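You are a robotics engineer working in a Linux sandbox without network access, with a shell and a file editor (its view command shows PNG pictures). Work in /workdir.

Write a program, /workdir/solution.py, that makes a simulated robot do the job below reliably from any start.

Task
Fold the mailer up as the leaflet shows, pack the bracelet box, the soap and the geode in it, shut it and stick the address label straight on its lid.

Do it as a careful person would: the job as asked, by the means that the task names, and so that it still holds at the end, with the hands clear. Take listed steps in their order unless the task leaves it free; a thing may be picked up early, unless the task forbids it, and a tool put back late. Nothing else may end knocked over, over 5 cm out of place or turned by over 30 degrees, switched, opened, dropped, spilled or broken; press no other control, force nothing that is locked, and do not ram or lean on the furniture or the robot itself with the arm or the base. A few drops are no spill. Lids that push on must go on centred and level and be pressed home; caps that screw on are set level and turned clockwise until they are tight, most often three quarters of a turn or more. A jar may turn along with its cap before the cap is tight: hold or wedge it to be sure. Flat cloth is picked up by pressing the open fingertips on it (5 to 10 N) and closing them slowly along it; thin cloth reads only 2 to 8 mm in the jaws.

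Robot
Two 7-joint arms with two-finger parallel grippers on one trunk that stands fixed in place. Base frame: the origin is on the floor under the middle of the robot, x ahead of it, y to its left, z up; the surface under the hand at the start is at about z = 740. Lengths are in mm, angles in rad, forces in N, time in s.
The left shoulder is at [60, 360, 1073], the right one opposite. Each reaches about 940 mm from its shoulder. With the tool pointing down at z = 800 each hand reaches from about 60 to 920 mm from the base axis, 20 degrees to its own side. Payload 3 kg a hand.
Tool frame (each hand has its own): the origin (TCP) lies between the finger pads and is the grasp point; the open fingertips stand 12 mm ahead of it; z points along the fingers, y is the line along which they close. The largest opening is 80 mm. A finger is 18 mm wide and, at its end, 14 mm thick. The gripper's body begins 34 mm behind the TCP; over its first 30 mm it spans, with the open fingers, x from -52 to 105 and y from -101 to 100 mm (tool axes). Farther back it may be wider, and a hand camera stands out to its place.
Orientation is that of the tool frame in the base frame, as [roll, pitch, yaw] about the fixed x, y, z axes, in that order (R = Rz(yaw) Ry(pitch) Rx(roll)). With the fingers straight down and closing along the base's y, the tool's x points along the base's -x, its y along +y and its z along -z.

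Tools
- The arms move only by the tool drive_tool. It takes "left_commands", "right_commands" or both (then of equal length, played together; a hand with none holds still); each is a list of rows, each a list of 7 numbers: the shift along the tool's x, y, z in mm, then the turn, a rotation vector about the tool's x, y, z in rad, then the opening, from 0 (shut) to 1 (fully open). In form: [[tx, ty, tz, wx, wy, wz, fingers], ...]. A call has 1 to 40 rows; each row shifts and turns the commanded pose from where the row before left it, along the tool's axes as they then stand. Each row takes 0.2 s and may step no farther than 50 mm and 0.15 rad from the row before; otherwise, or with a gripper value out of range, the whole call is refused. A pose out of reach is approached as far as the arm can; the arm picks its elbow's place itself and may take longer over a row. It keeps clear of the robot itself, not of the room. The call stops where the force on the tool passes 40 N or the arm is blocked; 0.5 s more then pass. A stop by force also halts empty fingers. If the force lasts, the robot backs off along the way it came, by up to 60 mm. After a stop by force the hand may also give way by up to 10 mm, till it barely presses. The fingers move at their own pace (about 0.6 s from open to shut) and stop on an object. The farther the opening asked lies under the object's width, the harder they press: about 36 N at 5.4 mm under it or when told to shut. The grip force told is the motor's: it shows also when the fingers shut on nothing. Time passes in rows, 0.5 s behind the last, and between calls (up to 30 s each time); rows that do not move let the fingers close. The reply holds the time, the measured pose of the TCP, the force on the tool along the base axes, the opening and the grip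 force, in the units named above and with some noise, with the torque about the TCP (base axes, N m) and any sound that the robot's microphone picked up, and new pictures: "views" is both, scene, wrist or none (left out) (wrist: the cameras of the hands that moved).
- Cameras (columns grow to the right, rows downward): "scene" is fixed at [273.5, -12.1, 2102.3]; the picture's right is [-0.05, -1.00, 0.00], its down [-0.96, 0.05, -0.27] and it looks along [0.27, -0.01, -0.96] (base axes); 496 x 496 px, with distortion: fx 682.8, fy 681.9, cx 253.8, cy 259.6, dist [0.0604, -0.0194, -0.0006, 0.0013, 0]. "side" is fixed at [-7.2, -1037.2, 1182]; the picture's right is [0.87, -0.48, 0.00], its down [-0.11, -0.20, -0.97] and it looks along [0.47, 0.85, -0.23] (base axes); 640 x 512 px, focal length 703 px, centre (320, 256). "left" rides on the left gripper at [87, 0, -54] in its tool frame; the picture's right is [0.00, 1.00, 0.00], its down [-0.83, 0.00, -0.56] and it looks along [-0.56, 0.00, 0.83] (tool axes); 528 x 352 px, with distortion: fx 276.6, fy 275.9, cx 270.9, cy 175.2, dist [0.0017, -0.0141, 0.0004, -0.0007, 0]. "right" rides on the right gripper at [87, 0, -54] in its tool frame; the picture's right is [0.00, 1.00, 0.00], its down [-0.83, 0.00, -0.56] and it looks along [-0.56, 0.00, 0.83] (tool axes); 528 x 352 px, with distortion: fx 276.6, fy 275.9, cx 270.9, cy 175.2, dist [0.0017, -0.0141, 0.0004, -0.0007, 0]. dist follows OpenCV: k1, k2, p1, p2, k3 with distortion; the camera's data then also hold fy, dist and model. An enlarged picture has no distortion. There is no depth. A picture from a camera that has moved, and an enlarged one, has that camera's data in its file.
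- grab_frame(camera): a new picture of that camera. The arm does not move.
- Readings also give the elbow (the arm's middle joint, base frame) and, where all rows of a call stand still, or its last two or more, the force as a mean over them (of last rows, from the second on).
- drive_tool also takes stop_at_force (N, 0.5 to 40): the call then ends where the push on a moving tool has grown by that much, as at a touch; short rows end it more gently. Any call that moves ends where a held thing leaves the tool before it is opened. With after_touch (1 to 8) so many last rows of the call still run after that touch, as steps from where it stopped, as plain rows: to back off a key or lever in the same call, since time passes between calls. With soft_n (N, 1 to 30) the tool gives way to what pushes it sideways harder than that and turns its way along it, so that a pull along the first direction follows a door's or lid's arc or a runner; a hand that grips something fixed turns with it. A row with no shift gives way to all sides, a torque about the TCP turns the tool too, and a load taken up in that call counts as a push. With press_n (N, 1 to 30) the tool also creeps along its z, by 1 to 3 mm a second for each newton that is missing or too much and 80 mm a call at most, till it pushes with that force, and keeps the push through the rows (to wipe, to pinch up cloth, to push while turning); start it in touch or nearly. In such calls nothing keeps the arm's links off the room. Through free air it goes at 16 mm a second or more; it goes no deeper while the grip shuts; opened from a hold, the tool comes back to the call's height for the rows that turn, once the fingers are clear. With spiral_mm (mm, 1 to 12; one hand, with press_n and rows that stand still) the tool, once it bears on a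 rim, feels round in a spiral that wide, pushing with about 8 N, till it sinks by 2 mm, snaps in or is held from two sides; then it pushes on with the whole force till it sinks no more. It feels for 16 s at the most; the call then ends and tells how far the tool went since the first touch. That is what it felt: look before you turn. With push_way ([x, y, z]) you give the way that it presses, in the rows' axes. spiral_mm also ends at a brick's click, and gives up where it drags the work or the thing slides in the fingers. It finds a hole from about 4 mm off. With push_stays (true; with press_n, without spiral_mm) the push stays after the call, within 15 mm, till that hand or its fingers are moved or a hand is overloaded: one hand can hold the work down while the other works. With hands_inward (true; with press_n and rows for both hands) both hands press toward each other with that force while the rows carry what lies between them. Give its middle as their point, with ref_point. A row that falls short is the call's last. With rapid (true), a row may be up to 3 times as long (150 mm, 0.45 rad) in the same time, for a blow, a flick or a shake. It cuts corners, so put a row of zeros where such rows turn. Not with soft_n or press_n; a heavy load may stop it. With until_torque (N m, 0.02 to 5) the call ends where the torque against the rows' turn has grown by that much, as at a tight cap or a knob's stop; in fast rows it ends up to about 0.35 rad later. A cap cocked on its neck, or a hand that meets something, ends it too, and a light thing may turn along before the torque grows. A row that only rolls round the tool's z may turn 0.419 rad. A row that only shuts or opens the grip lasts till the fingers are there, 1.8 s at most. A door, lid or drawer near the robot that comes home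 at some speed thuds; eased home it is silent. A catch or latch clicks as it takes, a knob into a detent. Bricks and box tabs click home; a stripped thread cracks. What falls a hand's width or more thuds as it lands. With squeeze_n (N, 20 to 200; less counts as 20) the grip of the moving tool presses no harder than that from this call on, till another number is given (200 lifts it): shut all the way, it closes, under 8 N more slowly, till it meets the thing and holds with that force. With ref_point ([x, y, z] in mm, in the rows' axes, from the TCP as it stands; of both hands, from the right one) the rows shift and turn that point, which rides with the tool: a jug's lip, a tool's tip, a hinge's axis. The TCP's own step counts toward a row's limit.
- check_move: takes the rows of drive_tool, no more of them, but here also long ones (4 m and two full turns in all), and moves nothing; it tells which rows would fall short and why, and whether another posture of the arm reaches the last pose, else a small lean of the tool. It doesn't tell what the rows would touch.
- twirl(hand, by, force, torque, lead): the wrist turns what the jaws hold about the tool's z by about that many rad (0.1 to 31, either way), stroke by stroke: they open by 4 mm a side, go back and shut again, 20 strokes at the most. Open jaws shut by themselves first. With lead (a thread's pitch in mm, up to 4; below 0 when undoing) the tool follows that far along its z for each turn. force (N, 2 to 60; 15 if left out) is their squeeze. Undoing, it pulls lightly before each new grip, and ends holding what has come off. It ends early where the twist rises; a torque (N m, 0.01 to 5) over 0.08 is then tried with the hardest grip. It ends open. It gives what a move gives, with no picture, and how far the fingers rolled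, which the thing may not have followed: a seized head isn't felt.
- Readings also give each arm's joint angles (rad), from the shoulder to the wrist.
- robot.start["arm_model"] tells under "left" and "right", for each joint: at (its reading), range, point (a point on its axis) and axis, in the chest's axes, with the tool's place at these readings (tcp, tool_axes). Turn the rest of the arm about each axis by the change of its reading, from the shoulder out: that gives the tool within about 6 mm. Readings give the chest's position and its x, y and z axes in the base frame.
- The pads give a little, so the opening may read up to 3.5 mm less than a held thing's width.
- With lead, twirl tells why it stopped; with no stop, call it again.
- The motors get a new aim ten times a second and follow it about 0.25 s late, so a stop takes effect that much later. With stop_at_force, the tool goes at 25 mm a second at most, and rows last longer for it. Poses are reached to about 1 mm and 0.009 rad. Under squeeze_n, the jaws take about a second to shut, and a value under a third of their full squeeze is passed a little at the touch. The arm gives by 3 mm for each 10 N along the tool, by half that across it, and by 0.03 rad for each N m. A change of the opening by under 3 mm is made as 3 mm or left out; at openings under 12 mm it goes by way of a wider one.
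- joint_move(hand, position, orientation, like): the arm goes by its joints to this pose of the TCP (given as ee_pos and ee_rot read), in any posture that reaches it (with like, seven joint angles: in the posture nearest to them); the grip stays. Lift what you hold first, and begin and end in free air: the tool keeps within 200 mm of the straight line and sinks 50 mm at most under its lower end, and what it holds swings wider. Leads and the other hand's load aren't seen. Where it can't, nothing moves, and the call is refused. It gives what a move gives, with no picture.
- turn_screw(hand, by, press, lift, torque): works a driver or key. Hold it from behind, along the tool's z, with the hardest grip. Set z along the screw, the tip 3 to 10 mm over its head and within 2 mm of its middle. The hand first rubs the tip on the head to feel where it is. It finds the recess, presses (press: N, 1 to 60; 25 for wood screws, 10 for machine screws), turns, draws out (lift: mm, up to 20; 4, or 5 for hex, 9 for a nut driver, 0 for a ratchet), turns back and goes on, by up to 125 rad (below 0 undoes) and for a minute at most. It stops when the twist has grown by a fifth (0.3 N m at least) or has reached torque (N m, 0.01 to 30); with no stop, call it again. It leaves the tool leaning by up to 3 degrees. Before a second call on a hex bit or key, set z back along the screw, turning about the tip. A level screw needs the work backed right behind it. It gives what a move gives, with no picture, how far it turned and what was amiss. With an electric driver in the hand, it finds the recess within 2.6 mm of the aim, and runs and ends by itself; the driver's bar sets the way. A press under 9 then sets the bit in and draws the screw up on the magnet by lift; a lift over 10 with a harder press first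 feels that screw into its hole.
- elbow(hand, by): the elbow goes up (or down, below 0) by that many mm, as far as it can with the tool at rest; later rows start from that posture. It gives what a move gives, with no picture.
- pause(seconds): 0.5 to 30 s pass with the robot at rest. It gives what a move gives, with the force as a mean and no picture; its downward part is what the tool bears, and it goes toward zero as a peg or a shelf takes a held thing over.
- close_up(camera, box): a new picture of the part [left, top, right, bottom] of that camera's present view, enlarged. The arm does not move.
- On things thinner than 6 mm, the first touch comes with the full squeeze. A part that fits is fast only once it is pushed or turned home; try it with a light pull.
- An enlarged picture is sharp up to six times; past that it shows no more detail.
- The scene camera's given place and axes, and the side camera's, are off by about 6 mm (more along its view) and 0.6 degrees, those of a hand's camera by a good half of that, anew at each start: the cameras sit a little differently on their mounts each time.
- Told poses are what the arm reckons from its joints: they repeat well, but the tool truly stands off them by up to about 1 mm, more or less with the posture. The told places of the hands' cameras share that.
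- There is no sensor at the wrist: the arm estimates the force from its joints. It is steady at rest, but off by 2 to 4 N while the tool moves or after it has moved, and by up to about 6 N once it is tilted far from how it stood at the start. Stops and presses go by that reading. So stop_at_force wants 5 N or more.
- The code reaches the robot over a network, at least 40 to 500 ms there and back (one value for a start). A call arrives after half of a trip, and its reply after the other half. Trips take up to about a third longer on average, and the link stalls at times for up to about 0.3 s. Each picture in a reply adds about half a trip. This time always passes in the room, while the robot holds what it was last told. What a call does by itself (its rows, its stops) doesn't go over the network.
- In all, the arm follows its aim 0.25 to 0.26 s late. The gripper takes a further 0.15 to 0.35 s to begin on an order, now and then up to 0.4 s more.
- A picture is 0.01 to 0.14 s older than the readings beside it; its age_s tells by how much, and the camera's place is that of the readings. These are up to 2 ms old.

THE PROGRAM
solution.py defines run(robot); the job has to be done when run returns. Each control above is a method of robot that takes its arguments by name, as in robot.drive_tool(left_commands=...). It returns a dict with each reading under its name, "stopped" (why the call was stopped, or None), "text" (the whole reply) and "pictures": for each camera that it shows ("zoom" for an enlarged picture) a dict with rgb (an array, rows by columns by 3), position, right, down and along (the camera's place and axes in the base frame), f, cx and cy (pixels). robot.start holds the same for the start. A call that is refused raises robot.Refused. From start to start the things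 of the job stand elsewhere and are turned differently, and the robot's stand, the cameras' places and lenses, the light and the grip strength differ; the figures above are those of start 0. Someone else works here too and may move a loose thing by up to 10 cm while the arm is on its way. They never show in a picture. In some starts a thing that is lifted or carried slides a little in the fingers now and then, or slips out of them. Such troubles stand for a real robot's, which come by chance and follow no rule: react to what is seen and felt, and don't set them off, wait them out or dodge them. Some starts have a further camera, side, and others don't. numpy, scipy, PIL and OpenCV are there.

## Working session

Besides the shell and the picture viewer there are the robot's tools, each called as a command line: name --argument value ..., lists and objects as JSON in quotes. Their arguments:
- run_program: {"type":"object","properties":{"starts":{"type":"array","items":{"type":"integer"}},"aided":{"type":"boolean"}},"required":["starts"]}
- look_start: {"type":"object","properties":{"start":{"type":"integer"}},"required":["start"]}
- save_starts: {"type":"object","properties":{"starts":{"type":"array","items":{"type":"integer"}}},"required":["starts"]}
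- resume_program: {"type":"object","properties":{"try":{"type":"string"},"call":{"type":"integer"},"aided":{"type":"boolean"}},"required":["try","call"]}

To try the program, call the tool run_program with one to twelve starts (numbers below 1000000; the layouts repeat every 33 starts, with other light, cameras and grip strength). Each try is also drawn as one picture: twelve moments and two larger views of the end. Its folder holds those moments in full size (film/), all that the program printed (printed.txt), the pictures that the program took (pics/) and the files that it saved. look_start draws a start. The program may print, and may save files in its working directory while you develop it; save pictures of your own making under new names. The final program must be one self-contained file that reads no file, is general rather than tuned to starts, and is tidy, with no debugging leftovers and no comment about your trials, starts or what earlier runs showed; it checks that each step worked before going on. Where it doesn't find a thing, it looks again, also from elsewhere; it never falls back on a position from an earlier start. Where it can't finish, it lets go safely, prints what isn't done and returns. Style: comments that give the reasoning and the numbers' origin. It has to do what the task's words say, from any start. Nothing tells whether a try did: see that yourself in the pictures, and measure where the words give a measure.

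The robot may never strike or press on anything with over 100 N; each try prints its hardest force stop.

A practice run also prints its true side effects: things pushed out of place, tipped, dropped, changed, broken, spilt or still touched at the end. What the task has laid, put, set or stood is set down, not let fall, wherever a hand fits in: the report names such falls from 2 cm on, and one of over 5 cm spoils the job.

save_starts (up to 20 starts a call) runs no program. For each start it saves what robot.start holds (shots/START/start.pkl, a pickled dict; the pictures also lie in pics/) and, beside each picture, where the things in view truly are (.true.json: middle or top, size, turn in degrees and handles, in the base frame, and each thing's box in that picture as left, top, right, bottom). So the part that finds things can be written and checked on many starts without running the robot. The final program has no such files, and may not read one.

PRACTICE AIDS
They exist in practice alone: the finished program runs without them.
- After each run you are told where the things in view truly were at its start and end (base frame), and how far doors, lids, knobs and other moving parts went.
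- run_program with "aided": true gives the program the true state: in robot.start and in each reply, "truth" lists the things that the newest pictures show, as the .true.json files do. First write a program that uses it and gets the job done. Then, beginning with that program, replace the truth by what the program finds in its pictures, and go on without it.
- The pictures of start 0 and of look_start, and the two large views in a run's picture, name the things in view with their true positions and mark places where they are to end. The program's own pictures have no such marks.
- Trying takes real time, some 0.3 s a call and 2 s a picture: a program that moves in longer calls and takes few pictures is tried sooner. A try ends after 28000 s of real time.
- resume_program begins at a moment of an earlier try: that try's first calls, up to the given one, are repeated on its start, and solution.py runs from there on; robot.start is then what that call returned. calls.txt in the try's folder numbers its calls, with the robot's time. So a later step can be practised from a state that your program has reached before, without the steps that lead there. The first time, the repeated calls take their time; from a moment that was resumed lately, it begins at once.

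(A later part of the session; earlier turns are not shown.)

```bash
cd /workdir; sed -n 1,430p src/e_*.py
```

```text
# ---------------------------------------------------------------- the job

# Where each good is set down (u, v), how high the fingertips then are, and whether it is held across its length.
# The knuckles must stay 3 mm off the side walls, the hand's body over them, and the fingers over the bracelet box.
PACKING = {'bracelet box': (-24., 3., 20.5, False), 'soap': (22., 28., 25., True), 'geode': (25., -18., 25., True)}
PACKING_LEAN = 12.                      # toward the robot, so that the hand stays off the open lid
SIDE_VIEW = (105, 46, 420)
LOW_VIEW = (90, 32, 330)                # shows a lid that stands ajar
TOUCH = 8.                              # N, twice the error of the force reading in motion
GOODS_GRIP = 20.                        # N, the least there is: the bracelet box is a light carton


class Job:
    """The steps of the leaflet.

    A crease springs back to about 0.6 of the angle it was held at for five seconds, so whatever is to stand
    square is folded to 140 degrees or more. The box weighs little and follows any finger that slides on it,
    so one hand holds it while the other folds, or the two push against each other."""

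    def __init__(self, robot):
        self.robot = robot
        self.room = Room()
        self.arms = Arms(robot, self.room)
        self.cameras = {name: Camera(name) for name in ('scene', *HANDS)}
        self.overview = self.places = self.in_use = self.skew = None
        self.others = []                # what the mailer's state would be if the last moves have failed
        self.carried = None             # the good in the left hand, its pose in the tool frame and where its mark was seen there
        self.loose = set()              # the creases whose angles are followed in the pictures
        self.creased = set()            # the ears that have been overfolded for the full time

    # ------------------------------------------------------------ looking

    def frame(self):
        return frame_of(self.room.mailer)

    def angle(self, name):
        return self.room.mailer.get(name, 0.)

    def is_at(self, place, distance, turn):
        x, y, yaw = (self.room.mailer[key] - value for key, value in self.places[place].items())
        return np.hypot(x, y) < distance and abs(wrap(yaw)) < turn

    def expect(self, changes):
        """Notes what a move should have done. The next look weighs that against the state before it."""
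        self.others = self.others or [self.room.mailer]
        self.room.mailer = {**self.room.mailer, **changes}
        self.loose |= set(changes) & set(PANELS)

    def view(self, camera, around=None):
        """A new picture; for the scene camera, of the 700 mm around a place if one is given."""
        if around is None:
            picture = self.robot.grab_frame(camera=camera)['pictures'][camera]
        else:
            pixel, depth = self.overview.project(around)
            size = np.array(self.overview.shape[::-1]) - 1
            half = min(350 * self.overview.focal[0] / depth, size.min() / 2)
            pixel = np.clip(pixel, half, size - half)
            picture = self.robot.close_up(camera=camera, box=[int(c) for c in (*pixel - half, *pixel + half)])['pictures']['zoom']
        return View(picture, self.cameras[camera], np.vstack([self.arms.balls(hand, False) for hand in HANDS]))

    def stand_by(self, **places):
        """Takes hands to where their cameras see the mailer: bearing on the hand's own side, elevation, distance."""
        target = middle_of(self.room.mailer) * [1, 1, 0] + [0, 0, TABLE + 45]
        self.arms.travel({hand: camera_pose(hand, target, OUTWARD[hand] * turn, *rest) for hand, (turn, *rest) in places.items()},
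                         {hand: 80. for hand in places if self.arms.load[hand] is None})
        for hand in places:
            self.arms.straighten(hand)

    def look(self, hands=HANDS, held=False, also=None):
        """Measures the mailer anew. Where the other hand holds it, only its folds can have changed."""
        spread = {name: 3. if name.endswith('top') else 12. for name in sorted(self.loose)}     # a wall's top is too narrow to see
        spread.update({} if held else {'x': 12., 'y': 12., 'yaw': 5.})
        more = []
        if also:
            self.stand_by(**dict.fromkeys(hands, also))
            more = [self.view(hand) for hand in hands]
        for place in (SIDE_VIEW, (125, 52, 420), (85, 56, 420)):
            self.stand_by(**dict.fromkeys(hands, place))
            views = [self.view('scene', middle_of(self.room.mailer))] + [self.view(hand) for hand in hands] + more
            guesses = [self.room.mailer] + self.others
            if not self.loose:
                guesses += filter(None, [find_blank(views)])
            state = follow(views, guesses, spread)
            if state:
                self.room.mailer, self.others = state, []
                return views
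        raise Trouble('the mailer is not seen as it should be')

    def scan(self):
        """Pictures of the whole table, each set from elsewhere than the last."""
        for x, y, turn in ((430, 330, 180), (420, 180, 200), (520, 470, 150), (600, 260, 180)):
            self.arms.travel({hand: tip([x, OUTWARD[hand] * y, TABLE + 320], down(OUTWARD[hand] * turn)) for hand in HANDS},
                             dict.fromkeys(HANDS, 80.))
            yield [self.view(camera) for camera in self.cameras]

    def note_good(self, name, views):
        place = spot_good(views, name)
        if place is not None:
            seen = [frame for frame in (measure_good(view, name, place) for view in views[::-1]) if frame is not None]
            self.room.goods[name] = seen[0] if seen else flat(*place, 0)
        return place is not None

    def survey(self, attempt):
        """Finds everything, and corrects the cameras' places on the flat blank, seen from several sides."""
        room, cameras = self.room, list(self.cameras.values())
        spread = {'x': 20., 'y': 20., 'yaw': 5.}
        for views in self.scan():
            self.overview = views[0]
            blank = find_blank(views)
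            if blank:
                break
        else:
            raise Trouble('the mailer is not found')
        room.mailer = fit_edges(views, blank, spread, cameras)[0]
        far, aside, near, behind = (90, 38, 470), (70, 45, 430), (140, 58, 230), (180, 66, 420)
        for left, right in ((behind, far), (near, aside), (far, behind), (aside, near), (SIDE_VIEW, SIDE_VIEW)):
            self.stand_by(left=left, right=right)
            views += [self.view(hand) for hand in HANDS]
        views.append(self.view('scene'))
        room.mailer = fit_edges(views, room.mailer, spread, cameras)[0]
        if min(agreement([view], room.mailer) for view in views[3:]) < .85:
            raise Trouble('the mailer moved while it was being measured')
        scans = self.scan()
        while True:
            labels = [label for label in map(find_label, views) if label is not None]
            if all([self.note_good(name, views) for name in GOODS]) and labels:
                break
            more = next(scans, None)
            if more is None:
                raise Trouble('not all of the goods and the label are found')
            views += more
        room.label = max(labels, key=lambda a: sum(np.linalg.norm((a - b)[:2, 3]) < 25 for b in labels))      # most views agree on it
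        room.chart(views)
        self.places = work_places(room)
        return True

    # ------------------------------------------------------------ the goods

    def grasp_of(self, name, good, packing):
        """The pose and opening with the most room around the fingers."""
        lengthwise = packing and PACKING[name][3]
        arm = good[:2, 3] - SHOULDER['left']
        lean = ramp(np.linalg.norm(arm), 770, 0, 815, 8, 900, 28)       # leaning back gains reach
        options = []
        for camera in bearing(good[:, int(lengthwise)]) + np.array([90, 270]):
            R = down(camera, camera, PACKING_LEAN) if packing and not self.in_box(good) else down(camera, bearing(-arm), lean)
            P = tip([*good[:2, 3], TABLE + (17.5 if self.in_box(good) else 9)], R)
            for spare in (22, 12):
                opening = min(80., GOODS[name][lengthwise] + spare)
                balls = balls_at(P, opening)
                gap = (np.minimum(self.room.goods_gaps(balls[:, :3], name), self.room.fixed_gaps(balls[:, :3])) - balls[:, 3]).min()
                options.append((min(gap, 6) + spare / 10 - max(abs(wrap(camera - 170)) - 80, 0), P, opening))
        return max(options, key=lambda option: option[0])[1:]

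    def in_box(self, good):
        u, v = (np.linalg.inv(self.frame()) @ good)[:2, 3]
        return self.angle('front') > 45 and abs(u) < 85 and abs(v) < 53

    def seek_good(self, name):
        for views in self.scan():
            if self.note_good(name, views):
                return
        raise Trouble(f'the {name} is not found')

    def take(self, name, packing):
        """Picks a good up with the left hand, looking at it again from just above, as it may have been moved."""
        room, arms = self.room, self.arms
        if name not in room.goods:
            self.seek_good(name)
        for height in (120, 120, 150, 100, 170):
            thought = room.goods[name]
            grasp, opening = self.grasp_of(name, thought, packing)
            arms.travel({'left': raised(grasp, height + 60 * self.in_box(thought))}, {'left': 80.})
            good = measure_good(self.view('left'), name, thought[:2, 3])
            if good is None:
                self.seek_good(name)
                continue
            room.goods[name] = good
            if np.linalg.norm(good[:2, 3] - thought[:2, 3]) < 15 and abs(wrap(bearing(good[:, 0]) - bearing(thought[:, 0]), -90, 180)) < 35:
                break
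        else:
            raise Trouble(f'the {name} is not seen well enough to be taken')
        grasp, opening = self.grasp_of(name, good, packing)
        del room.goods[name]
        arms.travel({'left': raised(grasp, 70 if self.in_box(good) else 35)}, {'left': opening})
        arms.move({'left': grasp}, 5, stop_at_force=TOUCH)
        arms.grip('left', 0., squeeze_n=GOODS_GRIP)
        if not GOODS[name][0] - 8 < arms.opening('left') < GOODS[name][1] + 8:
            arms.grip('left', opening)
            raise Trouble(f'the {name} is not in the jaws')
        held = np.linalg.inv(grasp) @ good
        self.carried = name, held, self.mark_in_hand(name, held)
        arms.load['left'] = np.c_[apply(held, [[0, s * (GOODS[name][1] / 2 - 22), 14] for s in SIDE]), [28, 28]]
        arms.move({'left': raised(grasp, 75 if self.in_box(good) else 50)})

    def mark_in_hand(self, name, held):
        """Where the middle of a held good's coloured mark lies along the tool's x, the only way the jaws leave it free."""
        P, view = self.arms.pose('left'), self.view('left')
        points = apply(P @ held, plane((0, 0), 60, 1., GOODS[name][2]))
        mark = largest_patch(ndimage.binary_closing(view.sample(mark_of(view, name), points) > .5, iterations=3))
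        return (points[mark].mean(0) - P[:3, 3]) @ P[:3, 0] if mark.sum() > 120 else np.nan

    def slid_by(self):
        """How far the carried good has slid in the fingers, as a level shift."""
        name, held, mark = self.carried
        if self.arms.opening('left') < GOODS[name][0] - 8:
            raise Trouble(f'the {name} slipped out of the fingers')
        slid = np.nan_to_num(self.mark_in_hand(name, held) - mark)
        return np.r_[unit(bearing(self.arms.pose('left')[:, 0])), 0] * slid * (abs(slid) > 2.5)     # less may be a change of light

    def put(self, path):
        """Brings the carried good down along the path, or till it touches, and opens the jaws just enough."""
        arms, above = self.arms, self.arms.aim['left'][2, 3]
        try:
            arms.move({'left': path}, 5, stop_at_force=TOUCH)
        except Knock:
            if arms.pose('left')[2, 3] > path[-1][2, 3] + 10:
                raise
        arms.load['left'] = self.carried = None
        arms.grip('left', arms.opening('left') + 8)
        arms.move({'left': raised(arms.aim['left'], above - arms.aim['left'][2, 3])})

    def park(self):
        """Sets the carried good down out of the way, turned so that the hand can take it again with its camera toward the robot."""
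        (name, held, _), arms = self.carried, self.arms
        spot = parking_place(self.room, name, arms.pose('left')[:2, 3], self.in_use)
        yaws = (0, 180) if PACKING[name][3] else (90, -90)
        place = min((flat(*spot, yaw) for yaw in yaws), key=lambda frame: (frame @ np.linalg.inv(held))[:2, 0] @ unit(-45))
        arms.travel({'left': raised(place @ np.linalg.inv(held), 40)})
        self.room.goods[name] = moved(place, self.slid_by())
        self.put([raised(place @ np.linalg.inv(held), 1)])

    def clear_ground(self, attempt):
        """Moves the goods that lie on the blank, in the way of the folding or at the end of the arm's reach."""
        room = self.room
        self.in_use = ground_in_use(room, plan_slides(room, room.mailer, self.places['walls'], False), self.places)
        for name in sorted(GOODS, key=lambda name: -room.goods[name][1, 3] if name in room.goods else -1e4):
            if name not in room.goods:
                self.seek_good(name)
            place = room.goods[name][:2, 3]
            cell = tuple(np.rint((place - room.GRID[0, 0, :2]) / room.CELL).astype(int))
            if self.in_use[cell] < np.hypot(*GOODS[name][:2]) / 2 + 12 or np.linalg.norm(place - SHOULDER['left']) > 765:
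                self.take(name, False)
                self.park()
        self.look()
        return True

    def lies_well(self, name, good):
        """Whether a good is in the box and clear of where the lid's wings and tuck flap come down."""
        short, long, _ = GOODS[name]
        outline = [[short / 2 * cos(a), long / 2 * sin(a), 0] for a in range(0, 360, 15)] if name == 'geode' else [
            [s * short / 2, t * long / 2, 0] for s in SIDE for t in SIDE]
        u, v, _ = apply(np.linalg.inv(self.frame()) @ good, outline).T
        return np.abs(u).max() < 81 and v.min() > -50 and v.max() < 60

    def pack(self, name):
        """The bracelet box goes on the left, the soap behind on the right and the geode in front of it."""
        room, arms = self.room, self.arms
        u, v, z, lengthwise = PACKING[name]
        self.stand_by(right=SIDE_VIEW)
        if name not in room.goods:
            self.seek_good(name)
        if self.lies_well(name, room.goods[name]):
            del room.goods[name]
            return True
        self.take(name, True)
        self.look(['right'])
        M = self.frame()
        # Each comes down 4 mm nearer the front than it is to lie, clear of the wall or good behind it.
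        path = [M @ tip([u, v - back, z], down(-90, -90, PACKING_LEAN)) for back in (4 * lengthwise, 0)]
        arms.travel({'left': raised(path[0], 70)})
        slid = self.slid_by()
        if np.linalg.norm(slid) > 12:
            raise Trouble(f'the {name} has slid too far in the fingers')
        arms.move({'left': raised(moved(path[0], -slid), 70)})
        self.put([moved(P, -slid) for P in path])
        if name == 'bracelet box':
            # With a finger on its left it could not be set near the wall, so it is pushed there.
            beside, there = (M @ tip([middle + GOODS[name][0] / 2 + 14, v, 17.5], down(-90)) for middle in (u + 7, -45))
            arms.travel({'left': raised(beside, 60)}, {'left': 0.})
            arms.move({'left': beside}, 5, stop_at_force=TOUCH)
            arms.move({'left': there}, 4)
            arms.move({'left': [moved(there, 5 * M[:3, 0]), raised(there, 60)]})
        arms.travel({'left': M @ tip([u, v + 25, 200], down(-90))}, {'left': 80.})
        good = measure_good(self.view('left'), name, apply(M, [u, v, 0])[:2], TABLE + CARD)
        if good is None:
            raise Trouble(f'the {name} is not seen in the box')
        if not self.lies_well(name, good):
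            room.goods[name] = good
        return name not in room.goods

    # ------------------------------------------------------------ the flat blank

    def slide_blank(self, attempt):
        """Slides the blank between the two hands until its lid lies to the left.

        Only so can the arms reach under the front wall and the lid, each from its own side."""
        room, arms = self.room, self.arms
        for _ in range(5):
            if self.is_at('walls', 10, 4):
                return True
            pair, stop = plan_slides(room, room.mailer, self.places['walls'])[0]
            M = self.frame()
            apart = {hand: M @ P for hand, P in squeezing(pair, -9).items()}
            arms.travel({hand: raised(P, 28) for hand, P in apart.items()}, SQUEEZE_JAWS)
            higher = arms.feel({hand: apart[hand] for hand, point in zip(apart, pair) if apply(M, [*point, 0])[0] > room.edge + 15})
            if max(higher.values(), default=0) > 2.2:
                raise Trouble('a finger came down on the card')

            def squeeze(frames, push, z=1.1):
                return {hand: [raised(frame @ P, z + higher.get(hand, .5)) for frame in frames]
                        for hand, P in squeezing(pair, push).items()}
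            arms.move(squeeze([M], -9))
            arms.move(squeeze([M], 2.5), 3)                 # about 4 N from each side
            frames = between(room.mailer, stop, int(abs(wrap(stop['yaw'] - room.mailer['yaw'])) / 3) + 2)
            self.expect(stop)
            arms.move(squeeze(frames, 2.5), 12)
            arms.move(squeeze(frames[-1:], -7), 4)
            arms.move(squeeze(frames[-1:], -7, 28))
            self.look()
        return False

    # ------------------------------------------------------------ front and back wall

    def hold(self, hand, place, depth, opening=80., pull=0.):
        """Presses the mailer on the table with about 2.3 N for each mm of depth, and pulls along v with 2 N for each mm.

        The table's friction bears only 9 N, so the pull takes up half of the push that is to come."""
        self.arms.travel({hand: raised(place, 28)}, {hand: opening})
        self.arms.land({hand: place}, depth)
        if pull:
            self.arms.move({hand: moved(self.arms.aim[hand], pull * self.frame()[:3, 1])}, 1.5)

    def ease(self, hand, dz):
        """Aims a hand that presses at where it stands, `dz` higher."""
        self.arms.move({hand: raised(moved(self.arms.aim[hand], self.arms.give(hand)), dz)}, 4)

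    def let_go(self, hand):
        self.ease(hand, 1)
        self.arms.move({hand: raised(self.arms.aim[hand], 26)})

    def lift_edge(self, hand, crease, way, length, attempt):
        """No finger gets under flat card. So one presses on the cut edge and carries it up by friction,
        along the panel's own arc, to 46 degrees. The panel then stays some 20 degrees up."""
        arms, M = self.arms, self.frame()

        def at(angle, push):
            return M @ at_edge(crease, way, length, angle, push)
        arms.travel({hand: raised(at(0, -7), 28)}, {hand: 80.})
        M = raised(M, arms.feel({hand: raised(at(0, -7), -.6)})[hand] - .2)
        arms.move({hand: at(0, -7)})
        outward = way * M[:3, 1]
        for push in (3.5, 5, 6.5):
            arms.move({hand: at(0, push)}, 1.5)
            if arms.give(hand) @ outward > 1.5:
                break
        M = moved(M, outward * (arms.give(hand) @ outward - push))      # the edge is where the finger stopped
        push = min(4.2 + .5 * attempt, 5.2)                            # 9 N or more
        arms.move({hand: [at(angle, push) for angle in (0, 3, 7, 12, 18, 24, 30, 36, 41, 46 + 2 * attempt)]})
        arms.pause(2)
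        arms.move({hand: [at(38, push), at(30, push), at(28, -10), raised(at(28, -14), 20)]})

    def fold_front(self, attempt):
        arms, M = self.arms, self.frame()
        self.hold('left', M @ holding(10, 1, 23), 11, pull=-2)
        if self.angle('front') < 14:
            self.lift_edge('right', -54, -1, WALL_LENGTH, attempt)
            self.expect({'front': 20.})
            self.look(['right'], held=True)
        if self.angle('front') >= 14:
            first = max(16.5, self.angle('front') - 10)
            arms.travel({'right': raised(M @ under_front(first, 26, 8, 74), 15)}, {'right': 80.})
            arms.move({'right': [M @ under_front(first, 26, 8, length) for length in (72, 58.5)]}, 5)
            self.expect({'front': 81.})
            arms.move({'right': [M @ under_front(angle, ramp(angle, 20, 26, 60, 35, 130, 40), ramp(angle, 20, 8, 140, 12))
                                 for angle in np.linspace(first + 6, 140, 17)]})
            arms.pause(5)
            arms.move({'right': [M @ under_front(angle, 35, 10) for angle in (130, 115, 100, 85, 70)] + [M @ under_front(62, 35, 0, 80)]})
        self.let_go('left')
        self.look()
        return self.angle('front') > 72

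    def curl_tuck(self, attempt):
        """Raises the far end of the lid so that fingers get under it on their way to the back wall."""
        self.hold('right', self.frame() @ holding(155, -1, 22), 12, pull=2)
        self.lift_edge('left', 215.5, 1, TUCK_LENGTH, attempt)
        self.expect({'tuck': 23.})
        self.let_go('right')
        self.look()
        return self.angle('tuck') > 16

    def fold_back(self, attempt):
        """Lifts the lid until the back wall's crease has taken a set, then pushes on the back wall itself.

        A finger that slides across a crease catches in it, so it lets go and starts again in between."""
        arms, M = self.arms, self.frame()

        def push(*points):
            arms.move({'left': [M @ under_back(*point) for point in points]}, 12)
        self.hold('right', M @ holding(-28, -1, 18), 12, pull=2)
        if self.angle('back') < 33:
            if self.angle('back') < 12:
                arms.travel({'left': M @ underneath(287, 32, 1, 24)}, {'left': 80.})
                arms.move({'left': [M @ underneath(v, z, 1, 24) for v, z in ((276, 20), (273, 10), (260, 10))]}, 6)
            else:
                arms.travel({'left': M @ under_back(self.angle('back') - 6, 250)}, {'left': 80.})
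            angles = [angle for angle in (5, 8, 12, 18, 24, *range(32, 89, 7)) if angle > self.angle('back') - 8]
            self.expect({'back': 42., 'lid': 0., 'tuck': 22.})
            push(*((angle, ramp(angle, 5, 205, 12, 198, 30, 189, 60, 182)) for angle in angles))
            arms.pause(4)
            push(*((angle, 182) for angle in (78, 66, 54, 42, 32)), (26, 240))
            self.look(['left'], held=True)
        if self.angle('back') >= 33:
            first = min(self.angle('back') - 9, 45)
            arms.travel({'left': M @ under_back(first, 235)}, {'left': 80.})
            self.expect({'back': 74., 'lid': -22., 'tuck': 22.})
            push(*((angle, 125) for angle in np.linspace(first, 82, 8)), (84, 100, 45), (84, 72, 45), (92, 62, 45),
                 (100, 54, 45), (108, 52, 45), (116, 51, 45), (124, 50, 45), (131, 49, 42), (136, 48, 40))
            arms.pause(5)
            push(*((angle, 48, 42) for angle in (128, 115, 100, 85, 70)), (50, 70, 42), (30, 125), (22, 230))
        self.let_go('right')
        self.look()
        return self.angle('back') > 62 and self.angle('front') > 70

    def move_box(self, place):
        """Takes the front wall as a handle and draws the box to a work place, its lid away from the robot."""
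        room, arms = self.room, self.arms
        if self.is_at(place, 25, 8):
            return True
        handle = tip([25, -54, 43], down(180))       # card that covers the whole pad may cling to it when it is let go
```

```bash
cd /workdir; sed -n 430,870p src/e_*.py
```

```text
        handle = tip([25, -54, 43], down(180))       # card that covers the whole pad may cling to it when it is let go
        arms.travel({'right': raised(self.frame() @ handle, 50)}, {'right': 60.})
        arms.move({'right': self.frame() @ handle}, 8)
        arms.grip('right', 0., squeeze_n=20)
        if arms.opening('right') < 1:
            raise Trouble('the front wall is not in the jaws')
        start, goal = room.mailer, self.places[place]
        self.expect(goal)
        turns = np.linspace(start['yaw'], goal['yaw'], int(abs(start['yaw'] - goal['yaw']) / 3) + 2)
        arms.move({'right': [flat(goal['x'], goal['y'], yaw) @ handle for yaw in turns]}, 12)
        arms.grip('right', 60.)
        arms.move({'right': raised(arms.aim['right'], 50)})
        self.look()
        return self.is_at(place, 25, 8)

    # ------------------------------------------------------------ ears and side walls

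    def hold_flap(self, s):
        self.hold(HAND_ON[s], self.frame() @ tip([s * 178, 0, CARD], down(90 - 90 * s)), 12)

    def fold_ears(self, s):
        """One hand holds the far side flap down, the other folds the two ears in."""
        self.hold_flap(-s)
        for name, fold in ((SIDE[s] + 'back ear', self.push_back_ear), (SIDE[s] + 'front ear', self.turn_front_ear)):
            if name not in self.creased or self.angle(name) < 72:
                fold(s, name)
                self.creased.add(name)
                self.look([HAND_ON[s]])
        self.let_go(HAND_ON[-s])
        return min(self.angle(SIDE[s] + name) for name in EARS.values()) > 72

    def push_back_ear(self, s, name):
        arms, M, hand = self.arms, self.frame(), HAND_ON[s]
        first = max(0., self.angle(name) - 15)
        start = M @ behind_ear(s, first, 16)
        arms.travel({hand: moved(start, s * 25 * M[:3, 0])}, {hand: 0.})
        arms.move({hand: start})
        self.expect({name: 82.})
        arms.move({hand: [M @ behind_ear(s, angle) for angle in np.linspace(first, 140, 11)]})
        arms.pause(5)
        arms.move({hand: [M @ behind_ear(s, angle) for angle in (125, 110, 95, 80, 65)]})
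        arms.move({hand: moved(arms.aim[hand], s * 40 * M[:3, 0] + [0, 0, 60])})

    def turn_front_ear(self, s, name):
        """A push on a front ear would fold its wall instead, so it is pinched and turned about its crease."""
        arms, M, hand = self.arms, self.frame(), HAND_ON[s]
        first = np.clip(self.angle(name), 0, 70)
        arms.travel({hand: raised(M @ astride_ear(s, first), 40)}, {hand: 70.})
        arms.move({hand: M @ astride_ear(s, first)}, 8)
        arms.grip(hand, 0., squeeze_n=20)
        if arms.opening(hand) < 1:
            raise Trouble(f'the {name} is not in the jaws')
        self.expect({name: 85.})
        arms.move({hand: [M @ astride_ear(s, angle) for angle in np.linspace(first, 144, 14)]})
        arms.pause(5)
        arms.move({hand: [M @ astride_ear(s, angle) for angle in (130, 115, 100, 88)]})
        arms.grip(hand, 30.)
        arms.move({hand: raised(arms.aim[hand], 45)})

    def raise_flaps(self, attempt):
        """Lifts both side flaps by their tips at once, so that the two pushes cancel.

        The first lift only curls the tips up; the second takes them with the fingers' flat sides."""
        arms, M = self.arms, self.frame()
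        shift = dict.fromkeys(HANDS, np.zeros(3))

        def both(points, step=10.):
            arms.move({HAND_ON[s]: [moved(M @ beside_flap(s, *point), shift[HAND_ON[s]]) for point in points] for s in SIDE}, step)

        def by_edge(angle, push):
            return 93 + (120.2 - push) * cos(angle) + .9 * sin(angle), 1.5 + (120.2 - push) * sin(angle) - .9 * cos(angle)

        def by_side(angle):
            return (93 + ramp(angle, 2, 118, 15, 116.5, 40, 117, 90, 118) * cos(angle) + 1.5 * sin(angle),
                    118 * sin(angle) - ramp(angle, 2, 3.5, 40, 4, 70, 4.5))
        arms.travel({HAND_ON[s]: M @ beside_flap(s, 222, 28) for s in SIDE}, dict.fromkeys(HANDS, 80.))
        higher = arms.feel({HAND_ON[s]: M @ beside_flap(s, 222, 0) for s in SIDE})
        shift = {hand: np.array([0, 0, higher[hand] - .2]) for hand in HANDS}
        both([by_edge(0, -8)])
        both([by_edge(0, 3)], 2)
        for s in SIDE:                  # the tips are where the fingers stopped
            give = arms.give(HAND_ON[s]) @ M[:3, 0] * s
            shift[HAND_ON[s]] += s * M[:3, 0] * np.clip(give - 3 - .5 * attempt, -2.5, 1.5)
        self.expect({SIDE[s] + name: angle for s in SIDE for name, angle in (('outer', 33.), ('top', 10.), ('inner', 4.))})
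        both([by_edge(angle, 3) for angle in (0, 2, 5, 9, 14, 19)])
        arms.pause(1)
        both([by_edge(14, 3), by_edge(9, 3), by_edge(6, -8), (222, 8)])
        both([(222, .6)], 1.5)
        both([(211, .6)], 2)
        both([by_side(angle) for angle in (4, 7, 11, 15, 20, 25, 30, 36, 42, 48, 54, 61, 68, 75)], 15)
        arms.pause(3)
        both([by_side(angle) for angle in (65, 55, 45, 38)] + [(215, 62), (230, 80)], 15)
        self.look()
        return all(self.flap_height(s) > 50 for s in SIDE)

    def flap_height(self, s):
        return past_flap_tip(*(self.angle(SIDE[s] + name) for name in ('outer', 'top', 'inner')), 0, 0)[1]

    def draw_ears(self, s):
        """Presses a fingertip on the top corner of each ear on one side and draws the two together.

        That stands front and back wall square, which they don't by themselves, and holds the box."""
        arms, M, hand = self.arms, self.frame(), HAND_ON[s]
        frames = panel_frames({**self.room.mailer, 'x': 0., 'y': 0., 'yaw': 0.})
        back, front = (apply(frames[SIDE[s] + name], [s * EAR_CORNER[0], t * EAR_CORNER[1], CARD / 2]) for t, name in EARS.items())
        u, v, z = (back + front) / 2 - [0, 0, TABLE]
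        start = np.array([v, z, np.clip(back[1] - front[1] - 14, 44, 80)])
        square = np.array([0, 55, 44])                  # the corners of square walls lie 55 high and 59 apart
        self.hold(hand, M @ on_side(s, abs(u), v, z), 5, start[2])
        pressed = arms.aim[hand][:3, 3] - (M @ on_side(s, abs(u), v, z))[:3, 3]
        for share in (.25, .5, .75, 1):
            v, z, opening = start + share * (square - start)
            arms.move({hand: moved(M @ on_side(s, abs(u), v, z), (1 + share) * pressed)}, 1.5, {hand: opening})
        self.expect({'front': 86., 'back': 86.})

    def roll_side(self, s):
        """Stands a side wall up, rolls its inner wall over the ears and presses the tabs into their slots."""
        arms, M, hand, v = self.arms, self.frame(), HAND_ON[s], -8
        names = [SIDE[s] + name for name in ('outer', 'top', 'inner')]
        folds = [self.angle(name) for name in names]

        def flap(*folds, lean=20):
            return M @ beside_flap(s, *past_flap_tip(*folds, lean), lean, v=v)

        def astride(u, z):
            return M @ tip([s * u, v, z], down(-90))
        self.stand_by(**{hand: SIDE_VIEW})
        arms.elbows_out, second = 100., self.side_stands(-s)
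        if second:
            self.hold(opposite(hand), M @ on_side(-s, 89, -28, WALL_TOP), 10, 0.)
        else:
            self.draw_ears(-s)          # the wall's top only passes the ears of square walls
        if sum(folds[1:]) < 70:
            # Under a low flap the hand leans less, or its outer finger would meet the table.
            entry = flap(folds[0] - 6, *folds[1:], 18, lean=ramp(self.flap_height(s), 35, 0, 65, 15))
            arms.travel({hand: moved(entry, s * 30 * M[:3, 0])})
            arms.move({hand: entry})
            arms.move({hand: [flap(*point) for point in (
                (35, 10, 4, 18), (45, 13, 5, 18), (53, 16, 6, 18), (60, 18, 6, 18), (68, 20, 7, 17), (75, 22, 7, 17), (83, 24, 8, 16),
                (90, 26, 8, 16), (91, 33, 10, 15), (91, 42, 13, 15), (91, 47, 15, 14), (91, 53, 20, 14)) if point[0] > folds[0]]}, 12)
        else:                           # it was rolled before and has sprung open
            over = M @ beside_flap(s, 48, 70, 24, v=v)
            arms.travel({hand: over @ pose([0, 0, -60])})
            arms.move({hand: over}, 6)
        self.expect(dict(zip(names, (90., 90., 90.))))
        self.others.append({**self.room.mailer, **dict(zip(names, (52., 46., 58.)))})       # rolled and sprung open
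        # As the jaws narrow, the outer finger comes in beside the wall and the inner one folds the flap down.
        for opening in (60., 48., 38.):
            arms.move({hand: M @ beside_flap(s, 48, 70, 24, opening, v)}, 5, {hand: opening})
        arms.move({hand: [M @ beside_flap(s, u, z, lean, 38, v) for u, z, lean in ((45, 55, 12), (44, 40, 0), (44, 18, 0))]}, 4)
        self.ease(opposite(hand), 3 if second else -1.5)        # the jaws centre the box, which would jolt a hand that pressed on it
        arms.move({hand: astride(84, 18)}, 8, {hand: 26.})
        palm, home = astride(89.5, WALL_TOP - PALM), False
        for _ in range(5):
            # The tabs scrape over the base on their way to the slots. That takes a firm squeeze, or several.
            arms.move({hand: astride(89.5, 18)}, 8, {hand: 0.}, squeeze_n=75)
            arms.pause(.5)
            if arms.opening(hand) < 11:         # outer wall, ear and inner wall are 10 mm together
                arms.grip(hand, 0., squeeze_n=20)
                arms.land({hand: palm}, 9)      # the fingers drag the tabs into the slots' mouths ...
                arms.grip(hand, 13.5)
                arms.move({hand: raised(arms.aim[hand], -2)}, 1)        # ... and the palm presses them home
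                home = arms.pose(hand)[2, 3] - palm[2, 3] < 1.2
                arms.move({hand: astride(89.5, 18)}, 4)
            if home:
                break
            arms.grip(hand, 26.)
        arms.grip(hand, 80.)                # wide, or a wall that springs open would be lifted along
        arms.move({hand: astride(89.5, 95)})
        self.let_go(opposite(hand))
        arms.elbows_out = 0.
        self.look()
        return home and self.side_stands(s)

    def side_stands(self, s):
        return self.angle(SIDE[s] + 'outer') > 83 and self.angle(SIDE[s] + 'top') + self.angle(SIDE[s] + 'inner') > 150

    def press_side(self, s):
        """Presses a wall's top with about 25 N. It is home where the fingers sink to the wall's height."""
        arms, hand = self.arms, HAND_ON[s]
        top = self.frame() @ tip([s * 88, 0, 62], down(-90, -90, 8))
        arms.travel({hand: raised(top, 25)}, {hand: 0.})
        arms.land({hand: top}, 12)
        home = arms.pose(hand)[2, 3] - top[2, 3] < 1.5
        self.let_go(hand)
        return home

    def seat_sides(self, attempt):
        home = []
        for s in (1, -1):
            home.append(self.press_side(s))
            self.stand_by(**{HAND_ON[s]: SIDE_VIEW})
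        self.room.mailer.update({SIDE[s] + name: angle for s in SIDE for name, angle in (
            ('outer', 90.), ('top', 93.), ('inner', 87.), ('front ear', 90.), ('back ear', 90.))}, front=90., back=90.)
        self.loose = {'lid', 'tuck'}
        self.look()
        return all(home)

    # ------------------------------------------------------------ the lid

    def fold_tuck(self, attempt):
        """Presses the tuck flap's edge toward the lid's crease. The push goes down into the box, so it needs no holding."""
        self.look()
        arms, M = self.arms, self.frame()
        chord = LID_LENGTH * unit(0) + TUCK_LENGTH * unit(self.angle('tuck'))
        length, slope = np.linalg.norm(chord), 90 + self.angle('lid') + bearing(chord)

        def at(angle, distance):
            return M @ tip([0, *(LID_CREASE + distance * unit(angle))], down(180))
        arms.travel({'left': at(slope, length + 25)}, {'left': 0.})
        arms.move({'left': at(slope, length + 4)}, 8)
        arms.move({'left': at(slope, length - 4)}, 2)
        self.expect({'tuck': 91., 'lid': -22.})
        arms.move({'left': [at(ramp(distance, 100, 92, length, slope), distance) for distance in np.linspace(length - 4, 75, 20)]}, 4)
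        arms.pause(5)
        arms.move({'left': at(92, 150)})
        self.look()
        return self.angle('tuck') > 80

    def fold_wing(self, s):
        """One hand stands the lid upright and presses on its top edge, the other sweeps the wing in."""
        arms, M, hand = self.arms, self.frame(), HAND_ON[s]
        other, name, slope = opposite(hand), SIDE[s] + 'wing', 90 + self.angle('lid')

        def on_nose(angle, dz):
            return raised(M @ tip([0, *(LID_CREASE + 105.5 * unit(angle))], down(-90)), dz)
        self.hold(other, on_nose(slope, 0), 2)
        arms.move({other: [on_nose(angle, -3) for angle in np.linspace(slope, 88, 5)]}, 8)
        arms.move({other: on_nose(88, -9)}, 2)
        self.expect({'lid': -2.})
        first = max(0., self.angle(name) - 15)
        arms.travel({hand: moved(M @ at_wing(s, first, 15), s * 40 * M[:3, 0])}, {hand: 0.})
        self.expect({name: 89.})
        arms.move({hand: [M @ at_wing(s, first, 15)] + [M @ at_wing(s, angle) for angle in np.linspace(first, 153, 13)]})
        arms.pause(5)
        arms.move({hand: [M @ at_wing(s, angle) for angle in (140, 120, 100, 80)] + [moved(M @ at_wing(s, 80), s * 50 * M[:3, 0])]}, 12)
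        self.let_go(other)
        self.expect({'lid': -13.})
        self.look()
        return self.angle(name) > 80

    def lower_lid(self, attempt):
        """Draws the lid forward with a fingertip pressed on its top edge: a level push would slide the box."""
        arms, M, rise = self.arms, self.frame(), 90 - self.angle('lid')

        def on_nose(angle, gap):        # with the rear one of the open fingers
            return M @ tip([0, *(LID_CREASE + (105.5 + gap) * unit(180 - angle) - [47, 0])], down(180))
        arms.travel({'left': raised(on_nose(rise, 0), 28)}, {'left': 80.})
        arms.land({'left': on_nose(rise, 0)}, 3)
        self.expect({'lid': 30.})
        arms.move({'left': [on_nose(angle, ramp(angle, 54, -1, 75, -3)) for angle in np.linspace(rise, 35, 11)]}, 8)
        arms.pause(4)
        arms.move({'left': [on_nose(angle, -1) for angle in (42, 50, 58, 66)] + [on_nose(70, 10), raised(on_nose(70, 10), 20)]}, 8)
        self.look()
        return self.angle('lid') > 15

    def shut_lid(self, attempt):
        """With one finger on the lid and one on the tuck flap, bends the flap in so that it passes the front wall."""
        arms, M = self.arms, self.frame()
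        rise, tuck = 94 - self.angle('lid'), self.angle('tuck')
        if rise > 20:
            start = M @ astride_nose(max(rise, 48), tuck, 45)[0]
            arms.travel({'left': start @ pose([0, 0, -45])}, {'left': 45.})
            arms.move({'left': start})
            self.expect({'lid': 90., 'tuck': 90., 'left wing': 90., 'right wing': 90.})
            arms.move({'left': [M @ astride_nose(angle, tuck, 45)[0] for angle in np.linspace(max(rise, 48), 46, 4)]}, 6)
            for rises, tuck in (((42,), 100), ((37, 32, 27, 22, 17), 115)):
                opening = astride_nose(30, tuck)[1]
                arms.move({'left': [M @ astride_nose(angle, tuck)[0] for angle in rises]}, 3, {'left': opening})
            lean = np.degrees(np.arccos(-arms.aim['left'][2, 2]))
            arms.move({'left': [M @ astride_nose(angle, tuck, opening, tilt)[0]
                                 for angle, tilt in ((15, .7 * lean), (13, .3 * lean), (11, 0), (8, -8))]}, 3)
            arms.move({'left': M @ astride_nose(-6, tuck, opening, -8)[0]}, 2)
            self.let_go('left')
        self.expect({'lid': 90.})
        self.hold('left', M @ tip([0, -25, LID_TOP], down(180)), 7, 0.)
        arms.pause(5)
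        self.let_go('left')
        self.look(also=LOW_VIEW)
        return self.is_shut()

    def is_shut(self):
        return min(self.angle(name) for name in ('lid', 'tuck', 'left wing', 'right wing')) > 80

    # ------------------------------------------------------------ the label

    def seek_label(self):
        room = self.room
        for turn, elevation, distance in ((200, 68, 240), (240, 62, 300), (170, 70, 380)):
            self.arms.travel({'right': camera_pose('right', room.label[:3, 3], bearing(room.label[:, 0]) + turn, elevation, distance)}, {'right': 80.})
            view = self.view('right')
            label = find_label(view)
            if label is not None:
                finer = find_label(view, label[:2, 3], 80)
                return label if finer is None else finer
        return None

    def peel_label(self, attempt):
        """Pinches the corner that stands out of the feeder, from the right, and peels the label up."""
        room, arms = self.room, self.arms
        label = self.seek_label()
        if label is None:
            raise Trouble('the label is not seen on the feeder')
        room.label = label

        self.skew = next((skew for skew in range(0, 40, 5) if reach_left('right', label @ at_label(skew, 55, 14)) > 15), 40)

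        def at(back, z):
            return label @ at_label(self.skew, back, z)
        arms.travel({'right': at(55, 14)}, {'right': 24.})
        arms.move({'right': [at(32, 2), at(-2, -1.5)]}, 6)        # the lower finger passes 4 mm under the label's edge
        arms.move({'right': at(-1.5, 4)}, 2)
        arms.move({'right': at(-1, 7)}, 2, {'right': 14.})
        arms.move({'right': at(0, 10)}, 2, {'right': 0.}, squeeze_n=20)
        arms.move({'right': [at(4, 18), at(8, 30)]}, 3)
        arms.move({'right': [at(14, 45), at(20, 60), at(25, 80), at(30, 110)]}, 5)
        arms.load['right'] = np.array([[-19, 0, 35, 28], [-19, 0, 68, 30]], float)
        if find_label(self.view('scene', label[:3, 3]), label[:2, 3], 80) is None:
            return True
        arms.load['right'] = None
        return False

    def on_lid(self, hand, u, v=LABEL_PLACE[1]):
        """The edge of closed fingertips on the shut lid, each hand leant to its own side."""
        side = 180 if hand == 'left' else 0
        return self.frame() @ tip([u, v, LID_TOP], down(side, side, 45 if hand == 'left' else 25), x=8)

    def label_on_lid(self, views):
        """How the label lies off its place on the lid, or None if it is not there."""
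        return next((patch for view in views for patch in white_patches(view, self.frame() @ LABEL_ON_LID, 90)), None)

    def label_in_hand(self):
        """How the label sits in the right hand's fingers, off the way it was meant to be pinched."""
        meant = self.arms.pose('right') @ np.linalg.inv(at_label(self.skew, 2, 0, 90))
        for side, elevation in ((90, 48), (120, 55), (70, 40)):
            self.arms.travel({'left': camera_pose('left', meant[:3, 3], side, elevation, 270)}, {'left': 80.})
            for patch in white_patches(self.view('left'), meant, 75):
                return patch
        raise Trouble('the label is not seen in the fingers')

    def lay_label(self, attempt):
        """The glue would pull the lid up and drag the box, so the left hand holds the lid and then the label."""
        arms = self.arms
        if self.label_on_lid(self.look(['left'])) is not None and arms.load['right'] is None:
            return True
        arms.travel({'right': raised(self.frame() @ laying_label(self.skew, 52), 28)})
        M = self.frame() @ LABEL_ON_LID @ np.linalg.inv(LABEL_ON_LID @ self.label_in_hand())

        def at(*place):
            return M @ laying_label(self.skew, *place)
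        self.hold('left', self.on_lid('left', -72), 5, 0.)
        arms.move({'right': raised(at(52), 28)}, 6)
        arms.move({'right': at(52)}, 6)
        arms.load['right'] = None
        arms.move({'right': [at(height) for height in (47, 42, 36, 30, 24, 18)]}, 2.5)
        pin = self.on_lid('left', *(LABEL_PLACE + [-32, 20 * sin(self.skew)]))
        arms.move({'left': [raised(self.on_lid('left', -72), 12), raised(pin, 12)]}, 8)
        arms.land({'left': pin}, 5)
        arms.move({'right': at(20)}, 2, {'right': 13.})
        arms.move({'right': at(20, 30)}, 1.5)
        arms.move({'right': at(55, 60)})
        self.let_go('left')
        return True

    def smooth_label(self, attempt):
        """Wipes the label down from its fixed end, in lanes as wide as the closed fingers."""
        arms = self.arms
        self.look()
        self.hold('left', self.on_lid('left', -72), 8, 0.)
        for v in LABEL_PLACE[1] + np.array([0, -13, 13]):
            start, end = (self.on_lid('right', LABEL_PLACE[0] + u, v) for u in (-41, 47))
            arms.travel({'right': raised(start, 15)}, {'right': 0.})
            higher = arms.feel({'right': start})['right']
            arms.move({'right': raised(end, higher - 2.5)}, 5)
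            arms.move({'right': raised(end, 15)}, 5)
        self.let_go('left')
        label = self.label_on_lid(self.look(also=LOW_VIEW))
        return self.is_shut() and label is not None and abs(bearing(label[:, 0])) < 5

    # ------------------------------------------------------------ the order of the steps

    def steps(self):
        """What is to be done, at which work place, how, and in how many tries at most."""
        return [
            ('find the things', None, self.survey, 3),
            ('clear the ground', None, self.clear_ground, 6),
            ('slide the blank into place', None, self.slide_blank, 6),
            ('fold the front wall', 'walls', self.fold_front, 5),
            ('raise the end of the lid', 'walls', self.curl_tuck, 5),
            ('fold the back wall', 'walls', self.fold_back, 4),
            ('turn the box', None, lambda attempt: self.move_box('sides'), 3),
            ('fold the right ears', 'sides', lambda attempt: self.fold_ears(1), 4),
            ('fold the left ears', 'sides', lambda attempt: self.fold_ears(-1), 4),
            ('raise the side flaps', 'sides', self.raise_flaps, 5),
            ('roll the right wall', 'sides', lambda attempt: self.roll_side(1), 3),
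            ('roll the left wall', 'sides', lambda attempt: self.roll_side(-1), 3),
            ('press the side walls home', None, self.seat_sides, 3),
            ('draw the box to the middle', None, lambda attempt: self.move_box('lid'), 3),
            *((f'pack the {name}', 'lid', lambda attempt, name=name: self.pack(name), 5) for name in PACKING),
            ('fold the tuck flap', 'lid', self.fold_tuck, 4),
            ('fold the left wing', 'lid', lambda attempt: self.fold_wing(-1), 3),
            ('fold the right wing', 'lid', lambda attempt: self.fold_wing(1), 3),
            ('lower the lid', None, self.lower_lid, 3),
            ('shut the lid', None, self.shut_lid, 4),
            ('peel the label off', None, self.peel_label, 4),
            ('lay the label on the lid', None, self.lay_label, 2),
            ('smooth the label down', None, self.smooth_label, 2)]

    def recover(self):
        """Gets the hands clear, puts down what is carried and finds the mailer again."""
        arms = self.arms
        arms.elbows_out = 0.
        if self.carried and arms.opening('left') < GOODS[self.carried[0]][0] - 8:
            self.room.goods.pop(self.carried[0], None)
            arms.load['left'] = self.carried = None
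        arms.withdraw()
        if self.carried:
            self.park()
        if self.places:
            self.look()

    def attempt(self, what, place, step, tries):
        for attempt in range(tries):
            try:
                if self.others:         # what the last moves did has not been seen yet
                    self.look()
                if place and not self.is_at(place, 35, 12):
                    self.slide_blank(attempt) if self.angle('front') < 45 else self.move_box(place)
                if step(attempt):
                    return True
                print(f'{what}: not right yet')
            except (Trouble, self.robot.Refused) as trouble:
                print(f'{what}: {trouble}')
                try:
                    self.recover()
                except (Trouble, self.robot.Refused) as further:
                    print(f'{what}: {further}')
        return False
```

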